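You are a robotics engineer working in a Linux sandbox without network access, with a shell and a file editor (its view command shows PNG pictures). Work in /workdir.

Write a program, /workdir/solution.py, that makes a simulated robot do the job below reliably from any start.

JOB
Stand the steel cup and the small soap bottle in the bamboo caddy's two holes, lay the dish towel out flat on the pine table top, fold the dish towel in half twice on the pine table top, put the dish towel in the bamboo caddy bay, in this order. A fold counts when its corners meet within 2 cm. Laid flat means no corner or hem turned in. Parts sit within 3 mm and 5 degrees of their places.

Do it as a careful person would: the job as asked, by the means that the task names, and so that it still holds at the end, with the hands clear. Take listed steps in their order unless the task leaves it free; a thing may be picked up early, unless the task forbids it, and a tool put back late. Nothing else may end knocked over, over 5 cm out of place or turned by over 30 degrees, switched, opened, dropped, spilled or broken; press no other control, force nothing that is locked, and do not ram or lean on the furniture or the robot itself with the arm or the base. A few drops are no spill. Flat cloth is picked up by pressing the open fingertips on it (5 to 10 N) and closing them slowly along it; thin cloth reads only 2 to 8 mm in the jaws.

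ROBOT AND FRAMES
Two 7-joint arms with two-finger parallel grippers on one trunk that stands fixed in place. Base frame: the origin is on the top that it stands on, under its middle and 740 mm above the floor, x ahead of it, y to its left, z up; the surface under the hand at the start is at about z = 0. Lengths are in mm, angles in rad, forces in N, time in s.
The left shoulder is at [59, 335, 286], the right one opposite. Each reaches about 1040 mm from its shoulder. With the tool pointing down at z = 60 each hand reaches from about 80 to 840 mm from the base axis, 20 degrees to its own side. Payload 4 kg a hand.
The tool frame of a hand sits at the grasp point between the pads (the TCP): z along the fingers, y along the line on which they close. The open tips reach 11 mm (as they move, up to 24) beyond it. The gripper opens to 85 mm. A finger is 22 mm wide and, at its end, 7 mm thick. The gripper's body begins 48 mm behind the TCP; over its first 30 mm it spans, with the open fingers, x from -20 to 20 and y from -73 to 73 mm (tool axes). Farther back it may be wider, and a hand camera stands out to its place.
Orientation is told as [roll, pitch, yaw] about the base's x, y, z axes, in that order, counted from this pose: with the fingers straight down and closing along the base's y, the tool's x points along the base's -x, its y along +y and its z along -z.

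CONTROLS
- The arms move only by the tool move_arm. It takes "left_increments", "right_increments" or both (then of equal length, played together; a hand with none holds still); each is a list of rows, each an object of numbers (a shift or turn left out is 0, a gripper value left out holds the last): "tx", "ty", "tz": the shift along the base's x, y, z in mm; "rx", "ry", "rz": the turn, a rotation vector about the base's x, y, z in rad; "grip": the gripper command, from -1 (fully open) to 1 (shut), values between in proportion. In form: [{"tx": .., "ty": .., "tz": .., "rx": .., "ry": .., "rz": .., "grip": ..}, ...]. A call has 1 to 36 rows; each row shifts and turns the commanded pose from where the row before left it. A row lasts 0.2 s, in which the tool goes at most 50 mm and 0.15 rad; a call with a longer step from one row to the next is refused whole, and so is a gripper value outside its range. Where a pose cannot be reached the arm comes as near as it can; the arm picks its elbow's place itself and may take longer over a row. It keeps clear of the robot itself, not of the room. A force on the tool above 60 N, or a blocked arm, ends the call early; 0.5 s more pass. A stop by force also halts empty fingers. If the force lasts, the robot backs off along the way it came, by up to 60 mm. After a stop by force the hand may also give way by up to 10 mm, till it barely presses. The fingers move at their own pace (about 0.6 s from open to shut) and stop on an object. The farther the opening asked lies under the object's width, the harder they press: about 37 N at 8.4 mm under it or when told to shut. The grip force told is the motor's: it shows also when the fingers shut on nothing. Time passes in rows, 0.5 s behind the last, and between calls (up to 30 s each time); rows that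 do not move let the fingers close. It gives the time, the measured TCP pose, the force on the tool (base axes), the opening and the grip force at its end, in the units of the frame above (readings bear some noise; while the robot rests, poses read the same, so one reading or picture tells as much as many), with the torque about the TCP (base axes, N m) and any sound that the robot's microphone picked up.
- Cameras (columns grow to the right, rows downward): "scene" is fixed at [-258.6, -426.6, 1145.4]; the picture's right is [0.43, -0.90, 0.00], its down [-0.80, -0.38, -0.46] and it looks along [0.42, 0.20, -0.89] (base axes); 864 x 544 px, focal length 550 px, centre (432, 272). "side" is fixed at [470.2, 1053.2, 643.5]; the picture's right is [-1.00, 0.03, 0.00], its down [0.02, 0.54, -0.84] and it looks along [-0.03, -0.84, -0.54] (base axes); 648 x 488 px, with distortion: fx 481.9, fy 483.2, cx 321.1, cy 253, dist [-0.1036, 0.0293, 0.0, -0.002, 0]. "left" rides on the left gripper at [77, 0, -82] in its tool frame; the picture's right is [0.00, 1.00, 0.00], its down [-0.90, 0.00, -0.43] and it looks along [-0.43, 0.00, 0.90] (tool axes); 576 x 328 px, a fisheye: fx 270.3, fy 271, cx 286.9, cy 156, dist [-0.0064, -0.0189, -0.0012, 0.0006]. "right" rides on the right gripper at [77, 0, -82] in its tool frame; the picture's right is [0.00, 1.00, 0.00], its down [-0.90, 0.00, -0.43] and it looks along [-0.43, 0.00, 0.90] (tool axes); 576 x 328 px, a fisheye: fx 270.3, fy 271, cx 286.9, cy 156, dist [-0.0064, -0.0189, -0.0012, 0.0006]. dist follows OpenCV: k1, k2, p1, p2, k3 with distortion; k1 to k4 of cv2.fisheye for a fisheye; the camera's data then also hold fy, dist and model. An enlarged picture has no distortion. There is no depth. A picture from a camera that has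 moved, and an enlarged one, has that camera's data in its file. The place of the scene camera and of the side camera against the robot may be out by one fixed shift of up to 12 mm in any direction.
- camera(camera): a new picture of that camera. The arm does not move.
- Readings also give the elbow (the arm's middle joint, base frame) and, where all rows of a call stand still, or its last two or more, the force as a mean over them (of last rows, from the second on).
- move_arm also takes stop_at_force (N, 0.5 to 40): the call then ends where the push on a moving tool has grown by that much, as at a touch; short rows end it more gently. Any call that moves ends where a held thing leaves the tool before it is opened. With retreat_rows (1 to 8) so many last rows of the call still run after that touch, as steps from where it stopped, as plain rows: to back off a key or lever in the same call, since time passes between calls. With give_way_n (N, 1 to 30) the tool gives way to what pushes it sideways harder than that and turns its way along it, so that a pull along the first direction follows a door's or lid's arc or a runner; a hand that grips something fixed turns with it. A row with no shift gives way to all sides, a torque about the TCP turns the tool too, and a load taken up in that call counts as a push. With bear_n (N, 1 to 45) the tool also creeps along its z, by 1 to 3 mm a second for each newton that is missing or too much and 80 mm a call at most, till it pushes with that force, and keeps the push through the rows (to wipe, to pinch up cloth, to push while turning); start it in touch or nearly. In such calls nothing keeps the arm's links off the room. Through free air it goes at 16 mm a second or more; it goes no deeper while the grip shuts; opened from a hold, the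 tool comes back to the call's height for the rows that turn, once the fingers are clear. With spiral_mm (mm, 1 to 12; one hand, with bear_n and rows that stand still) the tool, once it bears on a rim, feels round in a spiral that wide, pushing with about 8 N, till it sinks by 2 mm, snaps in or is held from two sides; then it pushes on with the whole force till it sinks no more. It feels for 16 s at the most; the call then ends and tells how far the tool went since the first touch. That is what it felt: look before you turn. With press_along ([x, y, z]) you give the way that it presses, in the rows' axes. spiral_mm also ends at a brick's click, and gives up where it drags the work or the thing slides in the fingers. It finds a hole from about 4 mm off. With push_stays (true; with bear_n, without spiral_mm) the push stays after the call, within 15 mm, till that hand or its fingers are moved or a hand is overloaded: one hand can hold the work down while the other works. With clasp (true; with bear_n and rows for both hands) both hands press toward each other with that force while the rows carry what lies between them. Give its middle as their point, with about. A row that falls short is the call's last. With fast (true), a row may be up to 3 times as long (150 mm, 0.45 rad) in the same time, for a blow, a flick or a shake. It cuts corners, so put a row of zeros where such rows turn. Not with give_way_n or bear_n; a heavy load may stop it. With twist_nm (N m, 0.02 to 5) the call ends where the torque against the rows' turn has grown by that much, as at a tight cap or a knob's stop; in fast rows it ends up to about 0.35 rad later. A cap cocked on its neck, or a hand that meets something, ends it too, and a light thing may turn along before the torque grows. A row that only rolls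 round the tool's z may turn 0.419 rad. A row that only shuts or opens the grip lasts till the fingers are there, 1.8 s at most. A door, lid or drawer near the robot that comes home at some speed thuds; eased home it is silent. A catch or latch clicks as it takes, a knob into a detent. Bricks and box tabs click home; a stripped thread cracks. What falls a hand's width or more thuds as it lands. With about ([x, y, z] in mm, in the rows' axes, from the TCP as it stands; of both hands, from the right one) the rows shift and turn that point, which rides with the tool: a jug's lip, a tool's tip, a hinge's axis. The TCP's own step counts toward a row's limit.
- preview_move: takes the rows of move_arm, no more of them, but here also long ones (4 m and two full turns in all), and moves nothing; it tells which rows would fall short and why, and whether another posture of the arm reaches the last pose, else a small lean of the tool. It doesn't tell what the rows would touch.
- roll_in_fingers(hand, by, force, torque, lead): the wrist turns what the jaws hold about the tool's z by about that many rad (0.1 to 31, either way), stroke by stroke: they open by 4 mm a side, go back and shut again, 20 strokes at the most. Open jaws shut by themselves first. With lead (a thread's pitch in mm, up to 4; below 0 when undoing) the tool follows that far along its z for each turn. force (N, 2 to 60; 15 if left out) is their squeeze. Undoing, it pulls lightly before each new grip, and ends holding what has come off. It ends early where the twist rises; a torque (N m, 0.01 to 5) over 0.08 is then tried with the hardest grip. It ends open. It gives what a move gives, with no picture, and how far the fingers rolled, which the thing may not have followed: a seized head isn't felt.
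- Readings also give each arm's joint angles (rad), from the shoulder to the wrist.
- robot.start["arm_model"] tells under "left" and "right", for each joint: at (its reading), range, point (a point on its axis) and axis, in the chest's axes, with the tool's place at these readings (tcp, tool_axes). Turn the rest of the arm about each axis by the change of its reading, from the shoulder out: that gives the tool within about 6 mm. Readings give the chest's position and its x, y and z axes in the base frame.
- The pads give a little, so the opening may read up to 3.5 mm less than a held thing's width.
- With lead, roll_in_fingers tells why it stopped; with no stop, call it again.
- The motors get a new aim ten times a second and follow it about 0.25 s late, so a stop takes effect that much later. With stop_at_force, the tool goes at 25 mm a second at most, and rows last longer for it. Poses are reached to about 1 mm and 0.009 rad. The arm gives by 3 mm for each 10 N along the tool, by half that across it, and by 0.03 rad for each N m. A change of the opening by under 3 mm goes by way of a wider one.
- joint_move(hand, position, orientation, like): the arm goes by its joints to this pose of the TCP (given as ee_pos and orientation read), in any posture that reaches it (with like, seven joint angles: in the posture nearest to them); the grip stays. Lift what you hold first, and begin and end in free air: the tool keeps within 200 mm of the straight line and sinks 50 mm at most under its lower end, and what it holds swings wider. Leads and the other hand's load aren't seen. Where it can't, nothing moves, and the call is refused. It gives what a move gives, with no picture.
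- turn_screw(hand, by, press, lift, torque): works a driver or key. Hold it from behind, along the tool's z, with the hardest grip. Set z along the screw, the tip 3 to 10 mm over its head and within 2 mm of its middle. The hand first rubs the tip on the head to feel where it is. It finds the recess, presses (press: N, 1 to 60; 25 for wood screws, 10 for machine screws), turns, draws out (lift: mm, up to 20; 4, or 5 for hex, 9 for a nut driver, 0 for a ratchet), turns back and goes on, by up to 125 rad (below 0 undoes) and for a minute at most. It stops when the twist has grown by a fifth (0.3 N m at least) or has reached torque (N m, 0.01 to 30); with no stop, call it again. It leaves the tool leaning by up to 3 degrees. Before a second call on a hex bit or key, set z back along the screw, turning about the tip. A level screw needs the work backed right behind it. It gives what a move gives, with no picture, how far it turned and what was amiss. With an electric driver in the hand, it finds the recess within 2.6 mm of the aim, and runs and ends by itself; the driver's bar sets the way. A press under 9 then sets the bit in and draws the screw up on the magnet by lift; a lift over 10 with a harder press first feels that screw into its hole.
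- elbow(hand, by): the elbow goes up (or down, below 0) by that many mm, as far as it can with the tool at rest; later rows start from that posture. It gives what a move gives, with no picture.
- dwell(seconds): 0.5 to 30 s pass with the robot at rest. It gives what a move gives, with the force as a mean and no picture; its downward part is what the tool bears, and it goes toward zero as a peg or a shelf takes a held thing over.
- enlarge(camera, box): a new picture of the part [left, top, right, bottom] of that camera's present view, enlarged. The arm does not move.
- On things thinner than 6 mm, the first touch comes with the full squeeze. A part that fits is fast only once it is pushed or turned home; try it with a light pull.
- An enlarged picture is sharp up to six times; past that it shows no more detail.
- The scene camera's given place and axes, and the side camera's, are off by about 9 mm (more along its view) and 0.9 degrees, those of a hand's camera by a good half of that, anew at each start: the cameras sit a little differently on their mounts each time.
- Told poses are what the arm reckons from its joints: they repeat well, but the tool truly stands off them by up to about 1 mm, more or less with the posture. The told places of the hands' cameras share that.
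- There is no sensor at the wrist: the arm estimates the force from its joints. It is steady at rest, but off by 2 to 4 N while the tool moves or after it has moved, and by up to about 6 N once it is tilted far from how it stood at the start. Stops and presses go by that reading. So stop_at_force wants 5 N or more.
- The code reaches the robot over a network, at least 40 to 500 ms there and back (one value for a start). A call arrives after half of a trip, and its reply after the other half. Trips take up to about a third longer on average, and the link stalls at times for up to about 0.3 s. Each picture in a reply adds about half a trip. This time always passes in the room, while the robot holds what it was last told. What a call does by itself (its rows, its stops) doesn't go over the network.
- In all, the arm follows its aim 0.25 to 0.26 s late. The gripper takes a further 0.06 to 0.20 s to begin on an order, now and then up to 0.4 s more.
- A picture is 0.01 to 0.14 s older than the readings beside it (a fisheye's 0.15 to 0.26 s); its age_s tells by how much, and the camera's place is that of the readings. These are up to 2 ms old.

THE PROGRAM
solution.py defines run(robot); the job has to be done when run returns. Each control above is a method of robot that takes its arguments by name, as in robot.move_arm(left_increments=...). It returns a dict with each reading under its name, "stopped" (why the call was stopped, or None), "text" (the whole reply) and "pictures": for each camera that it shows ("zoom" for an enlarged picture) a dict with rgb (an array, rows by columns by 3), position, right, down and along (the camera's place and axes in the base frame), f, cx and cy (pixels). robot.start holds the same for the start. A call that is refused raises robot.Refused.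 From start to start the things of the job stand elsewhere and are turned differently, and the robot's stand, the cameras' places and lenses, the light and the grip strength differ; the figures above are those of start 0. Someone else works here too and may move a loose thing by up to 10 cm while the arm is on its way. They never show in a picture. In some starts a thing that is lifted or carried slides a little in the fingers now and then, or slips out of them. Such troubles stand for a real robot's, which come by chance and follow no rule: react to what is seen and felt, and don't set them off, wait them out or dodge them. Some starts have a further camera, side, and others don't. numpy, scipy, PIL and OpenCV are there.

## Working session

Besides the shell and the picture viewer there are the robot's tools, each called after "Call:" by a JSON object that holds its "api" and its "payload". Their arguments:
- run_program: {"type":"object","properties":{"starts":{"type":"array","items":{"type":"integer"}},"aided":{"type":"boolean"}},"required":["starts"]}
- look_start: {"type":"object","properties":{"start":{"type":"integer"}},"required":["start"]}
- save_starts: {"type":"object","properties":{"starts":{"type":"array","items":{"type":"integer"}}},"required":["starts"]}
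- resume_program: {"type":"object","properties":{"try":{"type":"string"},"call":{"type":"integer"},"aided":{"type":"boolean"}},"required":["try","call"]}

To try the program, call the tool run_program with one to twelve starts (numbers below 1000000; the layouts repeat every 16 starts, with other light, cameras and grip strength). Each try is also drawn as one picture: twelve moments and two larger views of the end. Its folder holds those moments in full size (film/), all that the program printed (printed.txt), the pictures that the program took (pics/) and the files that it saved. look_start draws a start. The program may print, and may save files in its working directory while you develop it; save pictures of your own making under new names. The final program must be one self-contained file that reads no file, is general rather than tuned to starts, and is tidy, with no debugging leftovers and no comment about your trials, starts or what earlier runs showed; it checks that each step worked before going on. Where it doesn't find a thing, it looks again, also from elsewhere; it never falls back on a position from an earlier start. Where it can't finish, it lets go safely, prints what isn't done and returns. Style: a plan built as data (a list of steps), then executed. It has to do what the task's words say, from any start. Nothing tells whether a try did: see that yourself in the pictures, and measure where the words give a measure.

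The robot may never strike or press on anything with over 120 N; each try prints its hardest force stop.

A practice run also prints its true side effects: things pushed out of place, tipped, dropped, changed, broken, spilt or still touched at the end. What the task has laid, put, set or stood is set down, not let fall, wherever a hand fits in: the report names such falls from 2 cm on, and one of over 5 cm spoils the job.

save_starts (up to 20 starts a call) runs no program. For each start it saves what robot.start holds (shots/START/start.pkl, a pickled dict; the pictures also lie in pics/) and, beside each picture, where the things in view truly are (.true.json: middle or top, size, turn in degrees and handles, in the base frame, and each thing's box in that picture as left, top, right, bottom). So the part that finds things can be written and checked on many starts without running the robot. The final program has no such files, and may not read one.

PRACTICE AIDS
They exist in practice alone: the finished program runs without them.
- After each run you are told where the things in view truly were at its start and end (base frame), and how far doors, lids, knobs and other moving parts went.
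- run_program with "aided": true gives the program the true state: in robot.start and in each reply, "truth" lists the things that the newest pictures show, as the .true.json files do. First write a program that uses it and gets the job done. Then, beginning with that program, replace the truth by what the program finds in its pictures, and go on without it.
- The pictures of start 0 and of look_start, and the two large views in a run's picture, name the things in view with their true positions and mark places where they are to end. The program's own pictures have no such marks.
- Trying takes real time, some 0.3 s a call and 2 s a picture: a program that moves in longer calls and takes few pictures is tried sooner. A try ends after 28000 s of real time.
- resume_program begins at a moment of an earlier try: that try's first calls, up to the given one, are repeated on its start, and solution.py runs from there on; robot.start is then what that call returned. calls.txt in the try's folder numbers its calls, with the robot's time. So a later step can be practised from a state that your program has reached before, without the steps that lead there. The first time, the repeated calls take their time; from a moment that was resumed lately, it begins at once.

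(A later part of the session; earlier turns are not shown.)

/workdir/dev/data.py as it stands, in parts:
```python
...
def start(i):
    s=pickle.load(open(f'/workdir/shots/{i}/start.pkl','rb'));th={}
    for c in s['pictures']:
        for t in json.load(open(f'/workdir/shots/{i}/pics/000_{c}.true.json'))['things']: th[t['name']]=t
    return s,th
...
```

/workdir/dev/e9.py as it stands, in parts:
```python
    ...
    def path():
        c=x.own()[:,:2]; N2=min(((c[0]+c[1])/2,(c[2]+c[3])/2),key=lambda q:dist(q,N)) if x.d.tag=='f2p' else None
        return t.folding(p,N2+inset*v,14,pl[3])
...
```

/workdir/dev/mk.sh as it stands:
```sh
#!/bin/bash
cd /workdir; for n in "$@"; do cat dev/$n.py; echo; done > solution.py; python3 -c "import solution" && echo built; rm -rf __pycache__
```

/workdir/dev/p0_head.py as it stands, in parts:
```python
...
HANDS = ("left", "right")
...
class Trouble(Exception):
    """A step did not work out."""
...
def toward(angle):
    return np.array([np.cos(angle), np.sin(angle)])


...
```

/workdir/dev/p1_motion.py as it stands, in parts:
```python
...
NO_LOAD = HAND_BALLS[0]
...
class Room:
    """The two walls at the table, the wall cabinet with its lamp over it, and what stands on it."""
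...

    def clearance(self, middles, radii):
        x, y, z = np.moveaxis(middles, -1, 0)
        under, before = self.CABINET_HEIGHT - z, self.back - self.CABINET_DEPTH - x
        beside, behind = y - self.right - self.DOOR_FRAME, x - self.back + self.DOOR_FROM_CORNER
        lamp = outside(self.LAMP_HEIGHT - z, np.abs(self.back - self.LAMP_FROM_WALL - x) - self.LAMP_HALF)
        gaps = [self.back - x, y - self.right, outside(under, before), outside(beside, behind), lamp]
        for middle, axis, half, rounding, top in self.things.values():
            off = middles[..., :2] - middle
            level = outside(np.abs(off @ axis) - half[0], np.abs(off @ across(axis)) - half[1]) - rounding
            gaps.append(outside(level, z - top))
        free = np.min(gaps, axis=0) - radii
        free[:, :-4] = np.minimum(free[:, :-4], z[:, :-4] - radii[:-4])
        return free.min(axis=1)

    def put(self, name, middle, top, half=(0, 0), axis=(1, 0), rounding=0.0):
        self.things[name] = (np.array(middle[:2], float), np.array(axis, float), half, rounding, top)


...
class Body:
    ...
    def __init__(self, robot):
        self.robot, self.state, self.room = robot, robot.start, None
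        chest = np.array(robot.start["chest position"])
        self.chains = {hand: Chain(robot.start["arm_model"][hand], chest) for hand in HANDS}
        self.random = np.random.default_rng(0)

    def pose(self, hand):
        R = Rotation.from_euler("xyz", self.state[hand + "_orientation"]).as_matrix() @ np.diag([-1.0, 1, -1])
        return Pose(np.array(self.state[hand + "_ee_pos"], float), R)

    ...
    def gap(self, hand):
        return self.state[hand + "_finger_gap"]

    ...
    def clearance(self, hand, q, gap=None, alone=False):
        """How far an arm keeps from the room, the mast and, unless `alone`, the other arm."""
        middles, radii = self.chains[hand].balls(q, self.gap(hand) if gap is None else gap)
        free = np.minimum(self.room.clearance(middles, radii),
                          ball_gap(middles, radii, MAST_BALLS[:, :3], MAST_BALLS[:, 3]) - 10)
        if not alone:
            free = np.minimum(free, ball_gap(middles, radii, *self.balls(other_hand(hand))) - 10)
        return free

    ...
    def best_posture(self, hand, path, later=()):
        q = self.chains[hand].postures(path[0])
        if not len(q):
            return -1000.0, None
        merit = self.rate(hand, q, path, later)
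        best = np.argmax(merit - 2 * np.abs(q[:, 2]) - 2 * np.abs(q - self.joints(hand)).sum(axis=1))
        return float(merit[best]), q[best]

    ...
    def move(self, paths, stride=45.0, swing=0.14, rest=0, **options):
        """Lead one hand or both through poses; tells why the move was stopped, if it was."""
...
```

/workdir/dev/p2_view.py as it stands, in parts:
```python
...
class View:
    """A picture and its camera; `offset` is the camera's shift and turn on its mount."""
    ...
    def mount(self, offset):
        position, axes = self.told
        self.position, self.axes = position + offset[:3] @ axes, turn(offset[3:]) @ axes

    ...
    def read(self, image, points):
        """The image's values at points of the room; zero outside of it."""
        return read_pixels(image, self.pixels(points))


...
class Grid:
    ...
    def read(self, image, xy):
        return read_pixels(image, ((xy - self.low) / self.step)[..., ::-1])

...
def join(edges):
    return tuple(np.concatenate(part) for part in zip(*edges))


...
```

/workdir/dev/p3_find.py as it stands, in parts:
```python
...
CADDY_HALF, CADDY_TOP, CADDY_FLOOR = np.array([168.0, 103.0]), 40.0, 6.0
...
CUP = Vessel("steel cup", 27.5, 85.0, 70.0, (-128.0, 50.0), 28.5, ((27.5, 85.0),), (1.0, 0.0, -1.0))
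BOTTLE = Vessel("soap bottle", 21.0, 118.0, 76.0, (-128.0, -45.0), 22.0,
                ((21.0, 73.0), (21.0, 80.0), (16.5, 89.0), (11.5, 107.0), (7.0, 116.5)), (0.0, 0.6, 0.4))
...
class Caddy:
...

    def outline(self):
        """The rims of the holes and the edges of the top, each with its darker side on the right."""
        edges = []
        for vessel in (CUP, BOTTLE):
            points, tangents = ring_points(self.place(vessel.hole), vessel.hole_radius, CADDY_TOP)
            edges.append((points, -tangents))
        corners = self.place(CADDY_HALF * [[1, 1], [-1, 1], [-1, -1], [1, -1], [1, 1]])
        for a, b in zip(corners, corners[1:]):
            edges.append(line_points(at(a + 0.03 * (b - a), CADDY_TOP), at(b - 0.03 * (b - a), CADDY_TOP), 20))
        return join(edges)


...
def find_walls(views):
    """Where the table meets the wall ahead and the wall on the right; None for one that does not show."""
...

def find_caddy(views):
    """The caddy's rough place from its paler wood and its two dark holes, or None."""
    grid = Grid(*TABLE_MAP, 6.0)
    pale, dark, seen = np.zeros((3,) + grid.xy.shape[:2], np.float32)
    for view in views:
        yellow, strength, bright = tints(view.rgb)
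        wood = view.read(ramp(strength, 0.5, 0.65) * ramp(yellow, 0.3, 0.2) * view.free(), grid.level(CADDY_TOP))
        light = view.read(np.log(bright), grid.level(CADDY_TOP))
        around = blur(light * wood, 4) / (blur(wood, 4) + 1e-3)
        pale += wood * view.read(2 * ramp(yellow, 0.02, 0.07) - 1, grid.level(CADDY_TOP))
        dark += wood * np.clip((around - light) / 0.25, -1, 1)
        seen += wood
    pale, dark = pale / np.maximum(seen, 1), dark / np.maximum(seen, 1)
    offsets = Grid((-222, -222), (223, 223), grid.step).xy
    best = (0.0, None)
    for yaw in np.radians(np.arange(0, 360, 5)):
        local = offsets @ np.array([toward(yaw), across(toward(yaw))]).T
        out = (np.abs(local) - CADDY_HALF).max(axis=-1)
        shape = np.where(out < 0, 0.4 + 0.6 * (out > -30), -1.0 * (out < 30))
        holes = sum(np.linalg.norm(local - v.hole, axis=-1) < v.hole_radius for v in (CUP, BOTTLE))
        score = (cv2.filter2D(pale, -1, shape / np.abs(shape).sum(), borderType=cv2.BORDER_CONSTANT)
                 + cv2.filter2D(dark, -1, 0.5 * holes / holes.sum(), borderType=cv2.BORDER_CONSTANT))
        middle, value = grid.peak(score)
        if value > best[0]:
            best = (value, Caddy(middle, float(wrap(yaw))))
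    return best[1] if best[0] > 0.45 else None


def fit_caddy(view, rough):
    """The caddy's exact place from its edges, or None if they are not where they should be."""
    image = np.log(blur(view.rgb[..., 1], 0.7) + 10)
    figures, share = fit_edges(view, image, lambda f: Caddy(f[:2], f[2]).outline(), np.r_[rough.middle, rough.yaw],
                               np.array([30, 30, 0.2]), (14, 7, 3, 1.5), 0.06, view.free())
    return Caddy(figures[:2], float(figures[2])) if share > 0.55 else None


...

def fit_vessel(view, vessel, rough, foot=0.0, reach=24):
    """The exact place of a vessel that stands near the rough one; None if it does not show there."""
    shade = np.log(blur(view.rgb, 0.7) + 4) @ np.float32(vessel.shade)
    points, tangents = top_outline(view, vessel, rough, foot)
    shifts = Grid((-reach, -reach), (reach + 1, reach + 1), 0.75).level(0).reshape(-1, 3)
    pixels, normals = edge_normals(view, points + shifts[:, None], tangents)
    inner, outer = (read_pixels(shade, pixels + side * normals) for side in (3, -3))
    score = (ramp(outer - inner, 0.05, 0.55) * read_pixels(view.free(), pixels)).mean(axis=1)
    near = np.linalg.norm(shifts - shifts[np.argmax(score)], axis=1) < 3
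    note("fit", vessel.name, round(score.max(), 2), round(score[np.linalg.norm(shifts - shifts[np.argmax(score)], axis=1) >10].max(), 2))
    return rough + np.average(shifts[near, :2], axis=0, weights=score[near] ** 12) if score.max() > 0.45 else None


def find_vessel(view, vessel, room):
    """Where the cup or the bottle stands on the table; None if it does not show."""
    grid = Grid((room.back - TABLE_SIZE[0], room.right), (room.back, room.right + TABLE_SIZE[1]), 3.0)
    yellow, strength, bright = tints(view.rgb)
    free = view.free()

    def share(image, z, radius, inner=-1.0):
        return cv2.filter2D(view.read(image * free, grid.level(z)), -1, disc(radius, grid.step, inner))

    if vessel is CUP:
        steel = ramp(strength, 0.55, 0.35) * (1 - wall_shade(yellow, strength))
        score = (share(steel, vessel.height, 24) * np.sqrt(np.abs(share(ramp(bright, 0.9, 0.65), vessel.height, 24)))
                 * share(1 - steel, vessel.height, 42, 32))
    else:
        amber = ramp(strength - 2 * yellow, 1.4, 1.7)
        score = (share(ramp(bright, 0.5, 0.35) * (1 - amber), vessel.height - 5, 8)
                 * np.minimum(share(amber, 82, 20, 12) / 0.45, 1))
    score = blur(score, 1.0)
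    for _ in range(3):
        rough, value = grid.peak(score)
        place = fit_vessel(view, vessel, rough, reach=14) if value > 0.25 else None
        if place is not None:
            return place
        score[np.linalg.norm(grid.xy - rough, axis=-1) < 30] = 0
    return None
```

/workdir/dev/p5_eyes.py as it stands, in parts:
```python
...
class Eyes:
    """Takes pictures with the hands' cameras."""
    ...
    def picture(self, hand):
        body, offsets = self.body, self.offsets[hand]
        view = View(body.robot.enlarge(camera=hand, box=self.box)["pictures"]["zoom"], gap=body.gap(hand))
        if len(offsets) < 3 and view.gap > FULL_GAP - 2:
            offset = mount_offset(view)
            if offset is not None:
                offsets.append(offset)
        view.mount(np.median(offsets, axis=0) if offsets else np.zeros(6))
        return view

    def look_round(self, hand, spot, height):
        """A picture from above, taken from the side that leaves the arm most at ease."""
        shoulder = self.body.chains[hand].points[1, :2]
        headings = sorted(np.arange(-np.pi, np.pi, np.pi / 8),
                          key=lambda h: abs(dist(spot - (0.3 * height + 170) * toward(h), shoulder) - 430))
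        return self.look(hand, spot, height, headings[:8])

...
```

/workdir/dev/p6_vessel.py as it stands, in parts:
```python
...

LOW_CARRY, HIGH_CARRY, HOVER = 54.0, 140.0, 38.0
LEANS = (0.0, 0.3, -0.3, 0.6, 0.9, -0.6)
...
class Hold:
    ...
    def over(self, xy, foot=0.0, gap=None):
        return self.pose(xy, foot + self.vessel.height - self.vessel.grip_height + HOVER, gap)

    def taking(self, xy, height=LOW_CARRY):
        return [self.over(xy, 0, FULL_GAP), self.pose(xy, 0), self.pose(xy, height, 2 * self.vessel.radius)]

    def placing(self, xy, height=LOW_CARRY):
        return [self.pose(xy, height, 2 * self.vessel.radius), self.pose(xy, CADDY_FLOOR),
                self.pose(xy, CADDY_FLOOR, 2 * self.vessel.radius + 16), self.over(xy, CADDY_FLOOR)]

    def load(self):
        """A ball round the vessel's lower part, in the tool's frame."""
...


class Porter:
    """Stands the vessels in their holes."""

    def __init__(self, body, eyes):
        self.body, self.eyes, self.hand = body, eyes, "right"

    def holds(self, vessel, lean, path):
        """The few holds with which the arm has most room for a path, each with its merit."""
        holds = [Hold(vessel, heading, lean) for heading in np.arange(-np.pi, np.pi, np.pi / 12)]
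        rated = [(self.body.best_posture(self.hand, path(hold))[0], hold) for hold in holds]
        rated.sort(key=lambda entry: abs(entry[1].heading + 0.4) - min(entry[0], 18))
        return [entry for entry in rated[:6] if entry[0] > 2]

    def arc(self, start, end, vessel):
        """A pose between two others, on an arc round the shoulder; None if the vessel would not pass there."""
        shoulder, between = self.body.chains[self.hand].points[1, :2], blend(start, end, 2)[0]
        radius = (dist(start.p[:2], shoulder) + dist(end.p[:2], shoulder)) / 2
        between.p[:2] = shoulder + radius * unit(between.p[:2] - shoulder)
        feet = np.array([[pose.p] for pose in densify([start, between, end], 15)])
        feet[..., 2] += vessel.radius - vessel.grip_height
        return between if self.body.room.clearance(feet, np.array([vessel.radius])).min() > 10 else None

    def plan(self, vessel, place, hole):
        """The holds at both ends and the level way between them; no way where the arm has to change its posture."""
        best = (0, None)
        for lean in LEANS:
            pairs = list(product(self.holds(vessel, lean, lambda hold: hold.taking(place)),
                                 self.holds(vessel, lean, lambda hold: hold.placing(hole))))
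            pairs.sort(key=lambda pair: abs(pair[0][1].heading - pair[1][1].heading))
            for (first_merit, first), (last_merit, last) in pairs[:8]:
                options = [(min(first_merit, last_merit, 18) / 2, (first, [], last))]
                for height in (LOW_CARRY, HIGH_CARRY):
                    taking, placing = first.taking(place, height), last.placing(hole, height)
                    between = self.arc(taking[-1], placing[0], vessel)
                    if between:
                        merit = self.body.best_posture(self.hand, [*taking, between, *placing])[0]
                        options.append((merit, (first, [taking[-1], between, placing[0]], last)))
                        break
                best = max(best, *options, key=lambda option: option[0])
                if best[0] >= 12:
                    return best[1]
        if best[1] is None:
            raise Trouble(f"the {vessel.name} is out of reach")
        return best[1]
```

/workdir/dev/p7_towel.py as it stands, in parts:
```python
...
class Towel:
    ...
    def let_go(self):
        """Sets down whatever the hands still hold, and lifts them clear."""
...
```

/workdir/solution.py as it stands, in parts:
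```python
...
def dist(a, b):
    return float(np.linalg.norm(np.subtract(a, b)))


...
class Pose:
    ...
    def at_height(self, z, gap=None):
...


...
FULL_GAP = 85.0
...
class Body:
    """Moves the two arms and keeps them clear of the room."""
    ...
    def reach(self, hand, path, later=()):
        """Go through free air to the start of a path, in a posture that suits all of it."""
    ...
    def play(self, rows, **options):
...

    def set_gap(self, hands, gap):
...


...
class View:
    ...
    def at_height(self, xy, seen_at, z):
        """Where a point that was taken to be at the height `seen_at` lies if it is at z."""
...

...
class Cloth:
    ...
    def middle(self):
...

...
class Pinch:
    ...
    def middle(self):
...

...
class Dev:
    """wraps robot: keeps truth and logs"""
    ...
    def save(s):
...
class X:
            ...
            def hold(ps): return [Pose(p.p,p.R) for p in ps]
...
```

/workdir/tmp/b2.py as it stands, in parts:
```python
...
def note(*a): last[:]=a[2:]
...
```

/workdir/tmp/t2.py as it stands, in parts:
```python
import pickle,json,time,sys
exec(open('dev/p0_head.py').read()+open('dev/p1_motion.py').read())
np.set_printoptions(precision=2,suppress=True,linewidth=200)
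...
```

```bash
cd /workdir; python3 - <<'E'
p='dev/p3_find.py'; s=open(p).read()
s=s.replace('''    note("fit", vessel.name, round(score.max(), 2), round(score[np.linalg.norm(shifts - shifts[np.argmax(score)], axis=1) >10].max(), 2))
''','')
s=s.replace("def fit_vessel(view, vessel, rough, foot=0.0, reach=24):","def fit_vessel(view, vessel, rough, reach, foot=0.0, least=0.65):").replace("if score.max() > 0.45 else None\n\n\ndef find_vessel","if score.max() > least else None\n\n\ndef find_vessel").replace("fit_vessel(view, vessel, rough, reach=14)","fit_vessel(view, vessel, rough, 14)")
s=s.replace('''    def outline(self):
        """The rims of the holes and the edges of the top, each with its darker side on the right."""
        edges = []
        for vessel in (CUP, BOTTLE):''','''    def outline(self, empty):
        """The rims of the empty holes and the edges of the top, each with its darker side on the right."""
        edges = []
        for vessel in empty:''')
s=s.replace("def fit_caddy(view, rough):","def fit_caddy(view, rough, empty):").replace("Caddy(f[:2], f[2]).outline(), np.r_[rough.middle, rough.yaw],\n                               np.array","Caddy(f[:2], f[2]).outline(empty),\n                               np.r_[rough.middle, rough.yaw], np.array")
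s=s.replace('''def find_caddy(views):
    """The caddy's rough place from its paler wood and its two dark holes, or None."""''','''def find_caddy(views, yaw=None):
    """The caddy's rough place from its paler wood and its two dark holes, near a yaw if one is given; or None."""''')
s=s.replace("    for yaw in np.radians(np.arange(0, 360, 5)):","    for yaw in np.radians(np.arange(0, 360, 5)) if yaw is None else yaw + np.radians(np.arange(-60, 61, 5)):")
open(p,'w').write(s)

p='dev/p1_motion.py'; s=open(p).read()
s=s.replace("    def clearance(self, middles, radii):\n        x, y, z","    def clearance(self, middles, radii, but=None):\n        x, y, z")
s=s.replace("        for middle, axis, half, rounding, top in self.things.values():","        for middle, axis, half, rounding, top in (self.things[name] for name in self.things if name != but):")
s=s.replace("self.robot, self.state, self.room = robot, robot.start, None","self.robot, self.state, self.room, self.target = robot, robot.start, None, None")
s=s.replace('''the mast and, unless `alone`, the other arm."""''','''the mast and, unless `alone`, the other arm and the thing it is after."""''')
s=s.replace("self.room.clearance(middles, radii),\n","self.room.clearance(middles, radii, self.target if alone else None),\n")
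open(p,'w').write(s)

p='dev/p5_eyes.py'; s=open(p).read()
s=s.replace('''    def look_round(''','''    def first_views(self):
        """The hands' wide pictures from the start."""
        for hand in HANDS:
            self.picture(hand)
        return [View(self.body.robot.start["pictures"][hand], self.offset(hand), self.body.gap(hand)) for hand in HANDS]

    def offset(self, hand):
        return np.median(self.offsets[hand], axis=0) if self.offsets[hand] else np.zeros(6)

    def look_round(''').replace("view.mount(np.median(offsets, axis=0) if offsets else np.zeros(6))","view.mount(self.offset(hand))")
s+='''

SEARCH_SPOTS = ((-330, 230), (-600, 130), (-120, 170), (-480, 330), (-330, 520), (-680, 260), (-330, 90))


class Site:
    """What is known of the room, the caddy and the vessels; SEARCH_SPOTS count from the room's corner."""

    def __init__(self, body, eyes):
        self.body, self.eyes = body, eyes
        self.caddy, self.places, self.empty, self.views = None, {}, [CUP, BOTTLE], []

    def survey(self):
        """Finds the walls, then the caddy and the vessels."""
        body = self.body
        if not self.views:
            self.views = [(view, 4) for view in self.eyes.first_views()]
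        self.views.append((View(body.robot.camera(camera="scene")["pictures"]["scene"]), 0.4))
        walls = find_walls(self.views)
        if None in walls:
            raise Trouble("the walls behind the table do not show")
        body.room = Room(walls[0] - 12, walls[1] + 15)
        for hand, chain in body.chains.items():
            body.room.put(hand + " pillar", chain.points[1], chain.points[1, 2] + 55, rounding=50)
        views = self.search(lambda: self.caddy and len(self.places) == 2)
        walls = find_walls(self.views + [(view, 8) for view in views])
        body.room.back, body.room.right = walls[0] - 8, walls[1] + 8

    def search(self, found, near=()):
        """Looks from place after place for the caddy and for the vessels that are missing, till `found()`."""
        room, views = self.body.room, []
        for spot in [*near, *(np.add(spot, (room.back, room.right)) for spot in SEARCH_SPOTS)]:
            try:
                views.append(self.eyes.look_round("right", spot, 360))
            except Trouble:
                continue
            for vessel in self.empty:
                if vessel not in self.places:
                    self.note_vessel(vessel, find_vessel(views[-1], vessel, room))
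            if not self.caddy:
                self.note_caddy(find_caddy(views))
            if found():
                return views
        missing = [vessel.name for vessel in self.empty if vessel not in self.places] + ["caddy"] * (not self.caddy)
        raise Trouble("not found: " + ", ".join(missing))

    def note_vessel(self, vessel, place, foot=0.0):
        self.places.pop(vessel, None)
        self.body.room.things.pop(vessel.name, None)
        if place is not None:
            self.places[vessel] = place
            self.body.room.put(vessel.name, place, foot + vessel.height, rounding=vessel.radius)

    def note_caddy(self, caddy):
        if caddy:
            self.caddy = caddy
            self.body.room.put("caddy", caddy.middle, CADDY_TOP, CADDY_HALF, toward(caddy.yaw))
            for vessel in {CUP, BOTTLE} - set(self.empty):
                self.note_vessel(vessel, caddy.place(vessel.hole), CADDY_FLOOR)

    def locate(self, vessel, near=()):
        if vessel not in self.places:
            self.search(lambda: vessel in self.places, near)
        return self.places[vessel]

    def inspect_caddy(self):
        """Takes the caddy's exact place afresh; gives the picture that shows it."""
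        for local, height in (((-70, 0), 300), ((0, 0), 380), ((-100, 0), 330), ((60, 0), 400)):
            view = self.eyes.look_round("right", self.caddy.place(local), height)
            caddy = fit_caddy(view, self.caddy, self.empty)
            if not caddy:
                self.note_caddy(find_caddy([view], None if len(self.empty) == 2 else self.caddy.yaw))
                caddy = fit_caddy(view, self.caddy, self.empty)
            if caddy:
                self.note_caddy(caddy)
                return view
        raise Trouble("the caddy's edges do not show")
'''
open(p,'w').write(s)

p='dev/p6_vessel.py'; s=open(p).read()
s=s.replace("LOW_CARRY, HIGH_CARRY, HOVER = 54.0, 140.0, 38.0","LOW_CARRY, SWUNG_CARRY, HIGH_CARRY, HOVER = 58.0, 74.0, 140.0, 38.0")
s=s.replace("def taking(self, xy, height=LOW_CARRY)","def taking(self, xy, height=SWUNG_CARRY)").replace("def placing(self, xy, height=LOW_CARRY)","def placing(self, xy, height=SWUNG_CARRY)")
s=s.replace("""    def __init__(self, body, eyes):
        self.body, self.eyes, self.hand = body, eyes, "right"
""","""    def __init__(self, site):
        self.site, self.body, self.eyes, self.hand = site, site.body, site.eyes, "right"
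        self.last_seen = {}
""")
s=s.replace("self.body.best_posture(self.hand, path(hold))[0], hold)","self.merit(path(hold)), hold)").replace("self.body.best_posture(self.hand, [*taking, between, *placing])[0]","self.merit([*taking, between, *placing])")
s=s.replace('''    def holds(self, vessel, lean, path):''','''    def merit(self, path):
        return self.body.best_posture(self.hand, path[:1], path[1:])[0]

    def holds(self, vessel, lean, path):''')
s=s.replace("self.body.room.clearance(feet, np.array([vessel.radius])).min()","self.body.room.clearance(feet, np.array([vessel.radius]), vessel.name).min()")
s+='''
    def stand(self, vessel):
        """Takes a vessel to its hole and looks whether it stands in it."""
        body, site = self.body, self.site
        if vessel not in site.empty:
            return
        body.target = vessel.name
        try:
            site.locate(vessel, self.last_seen.get(vessel, ()))
            if vessel in self.last_seen or len(site.empty) == 2:
                if self.stands_in_hole(vessel):
                    return
            place, hole = site.places[vessel], site.caddy.place(vessel.hole)
            first, way, last = self.plan(vessel, place, hole)
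            self.last_seen[vessel] = [place]
            place = self.grasp(first, place, [*way, *last.placing(hole)] if way else first.taking(place)[2:])
            self.carry(first.pose(place, way[0].p[2] - vessel.grip_height if way else SWUNG_CARRY), way[1:], last, hole)
            if not self.insert(last, hole):
                self.carry(last.pose(hole, way[0].p[2] - vessel.grip_height if way else SWUNG_CARRY), way[1::-1], first, place)
                body.move({self.hand: [first.pose(place, -8)]}, stride=5, stop_at_force=6)
            self.let_go(vessel)
            if not self.stands_in_hole(vessel):
                raise Trouble(f"the {vessel.name} is not in its hole")
        finally:
            body.target, body.chains[self.hand].load = None, NO_LOAD
'''
open(p,'w').write(s)
E
```

```text
(no output)
```

```bash
cd /workdir; python3 - <<'E'
p='dev/p6_vessel.py'; s=open(p).read()
s=s[:s.index('    def stand(self')]
s=s.replace("self.pose(xy, height, 2 * self.vessel.radius)","self.pose(xy, height, 0)")
s=s.replace("        self.last_seen = {}\n","")
s+='''    def stand(self, vessel):
        """Takes a vessel to its hole and looks whether it stands in it."""
        body, site = self.body, self.site
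        place, hole = site.locate(vessel), site.caddy.place(vessel.hole)
        body.target = vessel.name
        first, way, last = self.plan(vessel, place, hole)
        try:
            place = self.grasp(first, place, [*way, *last.placing(hole)] if way else first.taking(place)[2:])
            self.carry(first, way, last, hole)
            self.insert(last, hole)
        except Trouble:
            if self.holds_fast(vessel) and dist(body.pose(self.hand).p, first.pose(place, 0).p) > 8:
                self.carry(last, [], first, place)
                body.move({self.hand: [first.pose(place, -8)]}, stride=5, stop_at_force=6)
            raise
        finally:
            self.let_go(first)
        site.confirm_in_hole(vessel)

    def holds_fast(self, vessel):
        return abs(self.body.gap(self.hand) - 2 * vessel.radius + 1) < 4

    def grasp(self, hold, place, later):
        """Grips the vessel after a close look at it; gives its exact place."""
        body, hand, vessel = self.body, self.hand, hold.vessel
        body.reach(hand, [hold.over(place, 0, FULL_GAP)], [hold.pose(place, 0), *later])
        seen = fit_vessel(self.eyes.picture(hand), vessel, place, 24, least=0.55)
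        self.site.note_vessel(vessel, seen)
        if seen is None or dist(seen, place) > 9:
            raise Trouble(f"the {vessel.name} has moved")
        body.move({hand: [hold.over(seen)]})
        stopped = body.move({hand: [hold.pose(seen, 0)]}, stride=10, stop_at_force=8)
        self.site.note_vessel(vessel, None)
        if stopped:
            raise Trouble(f"the hand met something on its way down to the {vessel.name}")
        body.set_gap([hand], 0)
        if not self.holds_fast(vessel):
            raise Trouble(f"the fingers missed the {vessel.name}")
        return seen

    def carry(self, first, way, last, goal):
        """Lifts the vessel and brings it over the goal, along the level way if there is one."""
        body, hand, vessel = self.body, self.hand, first.vessel
        body.move({hand: [body.pose(hand).at_height(way[0].p[2] if way else vessel.grip_height + SWUNG_CARRY)]}, stride=20)
        if way:
            body.move({hand: way[1:]}, stride=30)
        else:
            body.chains[hand].load = first.load()
            body.reach(hand, [last.pose(goal, SWUNG_CARRY)], [last.pose(goal, LOW_CARRY)])
            body.chains[hand].load = NO_LOAD
        body.move({hand: [last.pose(goal, LOW_CARRY)]}, stride=25, rest=1)
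        if not self.holds_fast(vessel):
            raise Trouble(f"the {vessel.name} slipped out")

    def insert(self, hold, hole):
        """Lowers the vessel till it touches, and feels for the hole if it stands on the rim."""
        body, hand = self.body, self.hand

        def on_rim():
            return body.pose(hand).p[2] - hold.vessel.grip_height > CADDY_TOP - 12

        body.move({hand: [hold.pose(hole, -4)]}, stride=5, stop_at_force=6)
        if on_rim():
            body.play({hand: [{"tx": 0.0}] * 3}, bear_n=8, spiral_mm=7, press_along=[0, 0, -1])
            body.move({hand: [body.pose(hand).at_height(hold.vessel.grip_height - 4)]}, stride=5, stop_at_force=6)
        if on_rim():
            raise Trouble(f"the {hold.vessel.name} does not go into its hole")

    def let_go(self, hold):
        """Opens the fingers and lifts them clear of the vessel."""
        body, hand = self.body, self.hand
        body.chains[hand].load = NO_LOAD
        if body.gap(hand) < 2 * hold.vessel.radius + 10:
            body.set_gap([hand], 2 * hold.vessel.radius + 16)
        here = body.pose(hand)
        body.move({hand: [here.at_height(max(here.p[2], hold.over(here.p, CADDY_FLOOR).p[2]))]}, stride=20)
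        body.set_gap([hand], FULL_GAP)
        body.target = None
'''
open(p,'w').write(s)
p='dev/p5_eyes.py'; s=open(p).read()
s=s.replace('''        self.caddy, self.places, self.empty, self.views = None, {}, [CUP, BOTTLE], []
''','''        self.caddy, self.empty, self.views = None, [CUP, BOTTLE], []
        self.places, self.lost_near = {}, {}
''')
s=s.replace('''        body.room.back, body.room.right = walls[0] - 8, walls[1] + 8
''','''        body.room.back, body.room.right = walls[0] - 8, walls[1] + 8
        self.inspect_caddy()
''')
s=s.replace('''        self.places.pop(vessel, None)
        self.body.room.things.pop(vessel.name, None)
        if place is not None:
            self.places[vessel] = place
''','''        if place is None:
            self.lost_near[vessel] = self.places.pop(vessel)
        else:
            self.places[vessel] = place
''')
s=s.replace('''                if vessel not in self.places:
                    self.note_vessel(vessel, find_vessel(views[-1], vessel, room))
''','''                place = None if vessel in self.places else find_vessel(views[-1], vessel, room)
                if place is not None:
                    self.note_vessel(vessel, place)
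''')
s=s.replace('''    def locate(self, vessel, near=()):
        if vessel not in self.places:
            self.search(lambda: vessel in self.places, near)
        return self.places[vessel]
''','''    def locate(self, vessel):
        if vessel not in self.places:
            self.search(lambda: vessel in self.places, [self.lost_near[vessel]])
            self.inspect_caddy()
        return self.places[vessel]

    def confirm_in_hole(self, vessel):
        """Looks whether a vessel stands in its hole."""
        self.empty.remove(vessel)
        try:
            view, hole = self.inspect_caddy(), self.caddy.place(vessel.hole)
            seen = fit_vessel(view, vessel, hole, 9, CADDY_FLOOR, 0.45)
            note("confirm", vessel.name, seen is not None and seen - hole)
            if seen is None or dist(seen, hole) > 6:
                raise Trouble(f"the {vessel.name} is not in its hole")
        except Trouble:
            self.empty.append(vessel)
            self.note_vessel(vessel, None)
            raise
''')
s=s.replace("(((-70, 0), 300), ((0, 0), 380), ((-100, 0), 330), ((60, 0), 400))","(((-110, 0), 280), ((-40, 0), 380), ((-100, 0), 330), ((40, 0), 400))")
s=s.replace("""        self.empty.remove(vessel)
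        try:""","""        self.empty.remove(vessel)
        self.note_caddy(self.caddy)
        try:""")
open(p,'w').write(s)
E
cat > dev/e12.py <<'E'
NAMES={CUP:'steel brush cup',BOTTLE:'small soap bottle'}
def run(robot):
    d=Dev(robot); b=Body(d); eyes=Eyes(b); site=Site(b,eyes); P=Porter(site)
    def tv(tag):
        note(tag,round(d.t),*[(d.th.get(n,{}).get('centre'),d.th.get(n,{}).get('tilt')) for n in NAMES.values()],'tcp',b.pose('right').p,b.gap('right'),{v.name:p.round() for v,p in site.places.items()},site.caddy and site.caddy.middle.round(1))
    try:
        d.tag='survey'; site.survey(); tv('survey'); T=d.th['pine table top']['top']; note('room',b.room.back-T[0]-390,b.room.right-T[1]+613)
        for v in (CUP,BOTTLE):
            for k in range(4):
                d.tag=v.name
                try: P.stand(v); tv('ok'); break
                except Trouble as e: tv('fail'); print('trouble',round(d.t),e); note('trouble',e); d.camera(camera='right')
        if any(l['kw'].get('spiral_mm') for l in d.log): print('spiral')
    except Trouble as e: print('TROUBLE',e)
    finally: d.save()
E
dev/mk.sh p0_head p1_motion p2_view p3_find p4_cloth p5_eyes p6_vessel p7_towel devlib xlib e12; python3 -m pyflakes solution.py 2>/dev/null | head
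```

```text
built
```

Call:
{"api": "run_program", "payload": {"starts": [19,20,22,23,24,25,26,27,36,39,43,45], "aided": true}}

```text
start 19: the program ran to its end; ended at 63 s after 39 calls; force stops 0; side effects: none; picture: runs/013_start19/film.png
truly, at the start (base frame, mm): steel brush cup middle [450.0, -506.0, 43.0], turned 35.0 degrees; small soap bottle middle [264.0, -549.0, 59.0], turned -79.0 degrees; dish towel middle [429.0, 356.0, 21.0], its own corners [[301.0, 362.0, 6.0], [411.0, 359.0, 1.0], [559.0, 358.0, 4.0], [456.0, 241.0, 1.0]], 23% lying open; pine table top top [348.0, -25.0, 0.0], turned -90.0 degrees; bamboo caddy bay top [444.0, -345.0, 6.0], turned -90.0 degrees; bamboo caddy middle [408.0, -345.0, 20.0], turned -90.0 degrees
truly, at the end (base frame, mm): steel brush cup middle [280.0, -293.0, 49.0], turned 20.0 degrees; small soap bottle middle [279.0, -390.0, 65.0], turned -81.0 degrees; dish towel middle [429.0, 356.0, 21.0], its own corners [[301.0, 362.0, 6.0], [411.0, 359.0, 1.0], [559.0, 358.0, 4.0], [456.0, 241.0, 1.0]], 23% lying open; pine table top top [348.0, -25.0, 0.0], turned -90.0 degrees; bamboo caddy bay top [444.0, -345.0, 6.0], turned -90.0 degrees; bamboo caddy middle [408.0, -345.0, 20.0], turned -90.0 degrees

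start 20: the program ran to its end; ended at 191 s after 87 calls; force stops 0; side effects: none; picture: runs/013_start20/film.png
truly, at the start (base frame, mm): steel brush cup middle [207.0, -421.0, 43.0], turned 118.0 degrees; small soap bottle middle [376.0, -436.0, 59.0], turned 106.0 degrees; dish towel middle [361.0, 504.0, 26.0], its own corners [[234.0, 499.0, 4.0], [341.0, 495.0, 1.0], [491.0, 505.0, 13.0], [338.0, 408.0, 1.0]], 24% lying open; pine table top top [298.0, 75.0, 0.0], turned -90.0 degrees; bamboo caddy bay top [394.0, -245.0, 6.0], turned -90.0 degrees; bamboo caddy middle [358.0, -245.0, 20.0], turned -90.0 degrees
truly, at the end (base frame, mm): steel brush cup middle [234.0, -197.0, 49.0], turned 117.0 degrees; small soap bottle middle [231.0, -292.0, 65.0], turned 21.0 degrees; dish towel middle [361.0, 504.0, 26.0], its own corners [[234.0, 499.0, 4.0], [341.0, 495.0, 1.0], [491.0, 505.0, 13.0], [338.0, 408.0, 1.0]], 24% lying open; pine table top top [298.0, 75.0, 0.0], turned -90.0 degrees; bamboo caddy bay top [397.0, -249.0, 6.0], turned -91.0 degrees; bamboo caddy middle [361.0, -248.0, 20.0], turned -91.0 degrees
trouble 94 the steel cup is not in its hole
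trouble 134 the steel cup has moved
trouble 144 the steel cup has moved
trouble 154 the steel cup has moved
spiral

start 22: the program ran to its end; ended at 89 s after 43 calls; force stops 0; side effects: none; picture: runs/013_start22/film.png
truly, at the start (base frame, mm): steel brush cup middle [312.0, -553.0, 43.0], turned 96.0 degrees; small soap bottle middle [421.0, -520.0, 59.0], turned 16.0 degrees; dish towel middle [428.0, 367.0, 25.0], its own corners [[299.0, 347.0, 6.0], [418.0, 357.0, 1.0], [559.0, 350.0, 2.0], [409.0, 278.0, 1.0]], 23% lying open; pine table top top [348.0, -25.0, 0.0], turned -90.0 degrees; bamboo caddy bay top [444.0, -345.0, 6.0], turned -90.0 degrees; bamboo caddy middle [408.0, -345.0, 20.0], turned -90.0 degrees
truly, at the end (base frame, mm): steel brush cup middle [280.0, -295.0, 49.0], turned 96.0 degrees; small soap bottle middle [280.0, -389.0, 65.0], turned -29.0 degrees; dish towel middle [428.0, 367.0, 25.0], its own corners [[299.0, 347.0, 6.0], [418.0, 357.0, 1.0], [559.0, 350.0, 2.0], [409.0, 278.0, 1.0]], 23% lying open; pine table top top [348.0, -25.0, 0.0], turned -90.0 degrees; bamboo caddy bay top [445.0, -345.0, 6.0], turned -90.0 degrees; bamboo caddy middle [408.0, -345.0, 20.0], turned -90.0 degrees

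start 23: the program ran to its end; ended at 129 s after 58 calls; force stops 0; side effects: none; picture: runs/013_start23/film.png
truly, at the start (base frame, mm): steel brush cup middle [27.0, -491.0, 43.0], turned 131.0 degrees; small soap bottle middle [339.0, -553.0, 59.0], turned -56.0 degrees; dish towel middle [340.0, 351.0, 18.0], its own corners [[250.0, 429.0, 4.0], [339.0, 354.0, 1.0], [435.0, 242.0, 2.0], [289.0, 250.0, 1.0]], 22% lying open; pine table top top [248.0, -25.0, 0.0], turned -90.0 degrees; bamboo caddy bay top [344.0, -345.0, 6.0], turned -90.0 degrees; bamboo caddy middle [308.0, -345.0, 20.0], turned -90.0 degrees
truly, at the end (base frame, mm): steel brush cup middle [177.0, -296.0, 49.0], turned 87.0 degrees; small soap bottle middle [177.0, -390.0, 65.0], turned -86.0 degrees; dish towel middle [340.0, 351.0, 18.0], its own corners [[250.0, 429.0, 4.0], [339.0, 354.0, 1.0], [435.0, 242.0, 2.0], [289.0, 250.0, 1.0]], 22% lying open; pine table top top [248.0, -25.0, 0.0], turned -90.0 degrees; bamboo caddy bay top [343.0, -345.0, 6.0], turned -90.0 degrees; bamboo caddy middle [306.0, -345.0, 20.0], turned -90.0 degrees

start 24: the program ran to its end; ended at 72 s after 41 calls; force stops 0; side effects: none; picture: runs/013_start24/film.png
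truly, at the start (base frame, mm): steel brush cup middle [456.0, -514.0, 43.0], turned 96.0 degrees; small soap bottle middle [241.0, -541.0, 59.0], turned -60.0 degrees; dish towel middle [453.0, 336.0, 19.0], its own corners [[319.0, 374.0, 3.0], [437.0, 335.0, 2.0], [588.0, 300.0, 2.0], [407.0, 240.0, 2.0]], 26% lying open; pine table top top [348.0, -25.0, 0.0], turned -90.0 degrees; bamboo caddy bay top [444.0, -345.0, 6.0], turned -90.0 degrees; bamboo caddy middle [408.0, -345.0, 20.0], turned -90.0 degrees
truly, at the end (base frame, mm): steel brush cup middle [280.0, -296.0, 49.0], turned 65.0 degrees; small soap bottle middle [279.0, -389.0, 65.0], turned -60.0 degrees; dish towel middle [453.0, 336.0, 19.0], its own corners [[319.0, 374.0, 3.0], [437.0, 335.0, 2.0], [588.0, 300.0, 2.0], [407.0, 240.0, 2.0]], 26% lying open; pine table top top [348.0, -25.0, 0.0], turned -90.0 degrees; bamboo caddy bay top [444.0, -345.0, 6.0], turned -90.0 degrees; bamboo caddy middle [408.0, -345.0, 20.0], turned -90.0 degrees

start 25: the program ran to its end; ended at 68 s after 37 calls; force stops 0; side effects: none; picture: runs/013_start25/film.png
truly, at the start (base frame, mm): steel brush cup middle [116.0, -709.0, 43.0], turned 132.0 degrees; small soap bottle middle [87.0, -630.0, 59.0], turned -88.0 degrees; dish towel middle [354.0, 263.0, 22.0], its own corners [[267.0, 357.0, 4.0], [348.0, 280.0, 1.0], [461.0, 167.0, 1.0], [325.0, 212.0, 1.0]], 22% lying open; pine table top top [298.0, -175.0, 0.0], turned -90.0 degrees; bamboo caddy bay top [394.0, -495.0, 6.0], turned -90.0 degrees; bamboo caddy middle [358.0, -495.0, 20.0], turned -90.0 degrees
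truly, at the end (base frame, mm): steel brush cup middle [229.0, -445.0, 49.0], turned -93.0 degrees; small soap bottle middle [230.0, -539.0, 65.0], turned -89.0 degrees; dish towel middle [354.0, 263.0, 22.0], its own corners [[267.0, 357.0, 4.0], [348.0, 280.0, 1.0], [461.0, 167.0, 1.0], [325.0, 212.0, 1.0]], 22% lying open; pine table top top [298.0, -175.0, 0.0], turned -90.0 degrees; bamboo caddy bay top [395.0, -495.0, 6.0], turned -90.0 degrees; bamboo caddy middle [358.0, -495.0, 20.0], turned -90.0 degrees

start 26: the program ran to its end; ended at 211 s after 109 calls; force stops 0; side effects: none; picture: runs/013_start26/film.png
truly, at the start (base frame, mm): steel brush cup middle [411.0, -551.0, 43.0], turned -179.0 degrees; small soap bottle middle [249.0, -564.0, 59.0], turned -72.0 degrees; dish towel middle [500.0, 409.0, 20.0], its own corners [[367.0, 424.0, 4.0], [493.0, 410.0, 2.0], [641.0, 384.0, 4.0], [450.0, 324.0, 2.0]], 26% lying open; pine table top top [348.0, -25.0, 0.0], turned -90.0 degrees; bamboo caddy bay top [444.0, -345.0, 6.0], turned -90.0 degrees; bamboo caddy middle [408.0, -345.0, 20.0], turned -90.0 degrees
truly, at the end (base frame, mm): steel brush cup middle [279.0, -296.0, 49.0], turned -179.0 degrees; small soap bottle middle [261.0, -559.0, 20.0], turned 25.0 degrees; dish towel middle [500.0, 409.0, 20.0], its own corners [[367.0, 424.0, 4.0], [493.0, 410.0, 2.0], [641.0, 384.0, 4.0], [450.0, 324.0, 2.0]], 26% lying open; pine table top top [348.0, -25.0, 0.0], turned -90.0 degrees; bamboo caddy bay top [444.0, -345.0, 6.0], turned -90.0 degrees; bamboo caddy middle [408.0, -345.0, 20.0], turned -90.0 degrees
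trouble 75 stopped in row 4 (right hand): the held thing left the tool; the commanded pose is now the measured one
trouble 126 not found: soap bottle
trouble 153 the soap bottle has moved
trouble 210 not found: soap bottle

start 27: the program ran to its end; ended at 74 s after 39 calls; force stops 0; side effects: none; picture: runs/013_start27/film.png
truly, at the start (base frame, mm): steel brush cup middle [53.0, -721.0, 43.0], turned 136.0 degrees; small soap bottle middle [68.0, -603.0, 59.0], turned -151.0 degrees; dish towel middle [374.0, 259.0, 18.0], its own corners [[271.0, 342.0, 3.0], [371.0, 271.0, 2.0], [511.0, 176.0, 1.0], [317.0, 121.0, 1.0]], 29% lying open; pine table top top [298.0, -175.0, 0.0], turned -90.0 degrees; bamboo caddy bay top [394.0, -495.0, 6.0], turned -90.0 degrees; bamboo caddy middle [358.0, -495.0, 20.0], turned -90.0 degrees
truly, at the end (base frame, mm): steel brush cup middle [231.0, -445.0, 49.0], turned 106.0 degrees; small soap bottle middle [230.0, -539.0, 65.0], turned -152.0 degrees; dish towel middle [374.0, 259.0, 18.0], its own corners [[271.0, 342.0, 3.0], [371.0, 271.0, 2.0], [511.0, 176.0, 1.0], [317.0, 121.0, 1.0]], 29% lying open; pine table top top [298.0, -175.0, 0.0], turned -90.0 degrees; bamboo caddy bay top [395.0, -495.0, 6.0], turned -90.0 degrees; bamboo caddy middle [358.0, -495.0, 20.0], turned -90.0 degrees

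start 36: the program ran to its end; ended at 191 s after 81 calls; force stops 0; side effects: none; picture: runs/013_start36/film.png
truly, at the start (base frame, mm): steel brush cup middle [207.0, -421.0, 43.0], turned 118.0 degrees; small soap bottle middle [376.0, -436.0, 59.0], turned 106.0 degrees; dish towel middle [361.0, 504.0, 26.0], its own corners [[234.0, 499.0, 4.0], [341.0, 495.0, 1.0], [491.0, 505.0, 13.0], [338.0, 408.0, 1.0]], 24% lying open; pine table top top [298.0, 75.0, 0.0], turned -90.0 degrees; bamboo caddy bay top [394.0, -245.0, 6.0], turned -90.0 degrees; bamboo caddy middle [358.0, -245.0, 20.0], turned -90.0 degrees
truly, at the end (base frame, mm): steel brush cup middle [231.0, -196.0, 49.0], turned 118.0 degrees; small soap bottle middle [229.0, -290.0, 65.0], turned 23.0 degrees; dish towel middle [361.0, 504.0, 26.0], its own corners [[234.0, 499.0, 4.0], [341.0, 495.0, 1.0], [491.0, 505.0, 13.0], [338.0, 408.0, 1.0]], 24% lying open; pine table top top [298.0, 75.0, 0.0], turned -90.0 degrees; bamboo caddy bay top [395.0, -245.0, 6.0], turned -90.0 degrees; bamboo caddy middle [358.0, -245.0, 20.0], turned -90.0 degrees
trouble 82 the steel cup is not in its hole
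trouble 122 the steel cup has moved
trouble 135 the steel cup has moved
trouble 148 the steel cup has moved

start 39: the program ran to its end; ended at 125 s after 55 calls; force stops 0; side effects: none; picture: runs/013_start39/film.png
truly, at the start (base frame, mm): steel brush cup middle [27.0, -491.0, 43.0], turned 131.0 degrees; small soap bottle middle [339.0, -553.0, 59.0], turned -56.0 degrees; dish towel middle [340.0, 351.0, 18.0], its own corners [[250.0, 429.0, 4.0], [339.0, 354.0, 1.0], [435.0, 242.0, 2.0], [289.0, 250.0, 1.0]], 22% lying open; pine table top top [248.0, -25.0, 0.0], turned -90.0 degrees; bamboo caddy bay top [344.0, -345.0, 6.0], turned -90.0 degrees; bamboo caddy middle [308.0, -345.0, 20.0], turned -90.0 degrees
truly, at the end (base frame, mm): steel brush cup middle [180.0, -294.0, 49.0], turned 87.0 degrees; small soap bottle middle [181.0, -388.0, 65.0], turned -87.0 degrees; dish towel middle [340.0, 351.0, 18.0], its own corners [[250.0, 429.0, 4.0], [339.0, 354.0, 1.0], [435.0, 242.0, 2.0], [289.0, 250.0, 1.0]], 22% lying open; pine table top top [248.0, -25.0, 0.0], turned -90.0 degrees; bamboo caddy bay top [344.0, -345.0, 6.0], turned -90.0 degrees; bamboo caddy middle [308.0, -345.0, 20.0], turned -90.0 degrees

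start 43: the program ran to its end; ended at 78 s after 39 calls; force stops 0; side effects: none; picture: runs/013_start43/film.png
truly, at the start (base frame, mm): steel brush cup middle [53.0, -721.0, 43.0], turned 136.0 degrees; small soap bottle middle [68.0, -603.0, 59.0], turned -151.0 degrees; dish towel middle [374.0, 259.0, 18.0], its own corners [[271.0, 342.0, 3.0], [371.0, 271.0, 2.0], [511.0, 176.0, 1.0], [317.0, 121.0, 1.0]], 29% lying open; pine table top top [298.0, -175.0, 0.0], turned -90.0 degrees; bamboo caddy bay top [394.0, -495.0, 6.0], turned -90.0 degrees; bamboo caddy middle [358.0, -495.0, 20.0], turned -90.0 degrees
truly, at the end (base frame, mm): steel brush cup middle [229.0, -444.0, 49.0], turned 105.0 degrees; small soap bottle middle [229.0, -539.0, 65.0], turned -151.0 degrees; dish towel middle [374.0, 259.0, 18.0], its own corners [[271.0, 342.0, 3.0], [371.0, 271.0, 2.0], [511.0, 176.0, 1.0], [317.0, 121.0, 1.0]], 29% lying open; pine table top top [298.0, -175.0, 0.0], turned -90.0 degrees; bamboo caddy bay top [394.0, -495.0, 6.0], turned -90.0 degrees; bamboo caddy middle [358.0, -495.0, 20.0], turned -90.0 degrees

start 45: the program ran to its end; ended at 77 s after 40 calls; force stops 0; side effects: none; picture: runs/013_start45/film.png
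truly, at the start (base frame, mm): steel brush cup middle [180.0, -670.0, 43.0], turned 61.0 degrees; small soap bottle middle [11.0, -613.0, 59.0], turned 10.0 degrees; dish towel middle [433.0, 198.0, 19.0], its own corners [[332.0, 275.0, 1.0], [429.0, 205.0, 1.0], [572.0, 125.0, 1.0], [436.0, 136.0, 1.0]], 25% lying open; pine table top top [298.0, -175.0, 0.0], turned -90.0 degrees; bamboo caddy bay top [394.0, -495.0, 6.0], turned -90.0 degrees; bamboo caddy middle [358.0, -495.0, 20.0], turned -90.0 degrees
truly, at the end (base frame, mm): steel brush cup middle [229.0, -446.0, 49.0], turned 122.0 degrees; small soap bottle middle [229.0, -541.0, 65.0], turned 10.0 degrees; dish towel middle [433.0, 198.0, 19.0], its own corners [[332.0, 275.0, 1.0], [429.0, 205.0, 1.0], [572.0, 125.0, 1.0], [436.0, 136.0, 1.0]], 25% lying open; pine table top top [298.0, -175.0, 0.0], turned -90.0 degrees; bamboo caddy bay top [394.0, -495.0, 6.0], turned -90.0 degrees; bamboo caddy middle [358.0, -495.0, 20.0], turned -90.0 degrees
```

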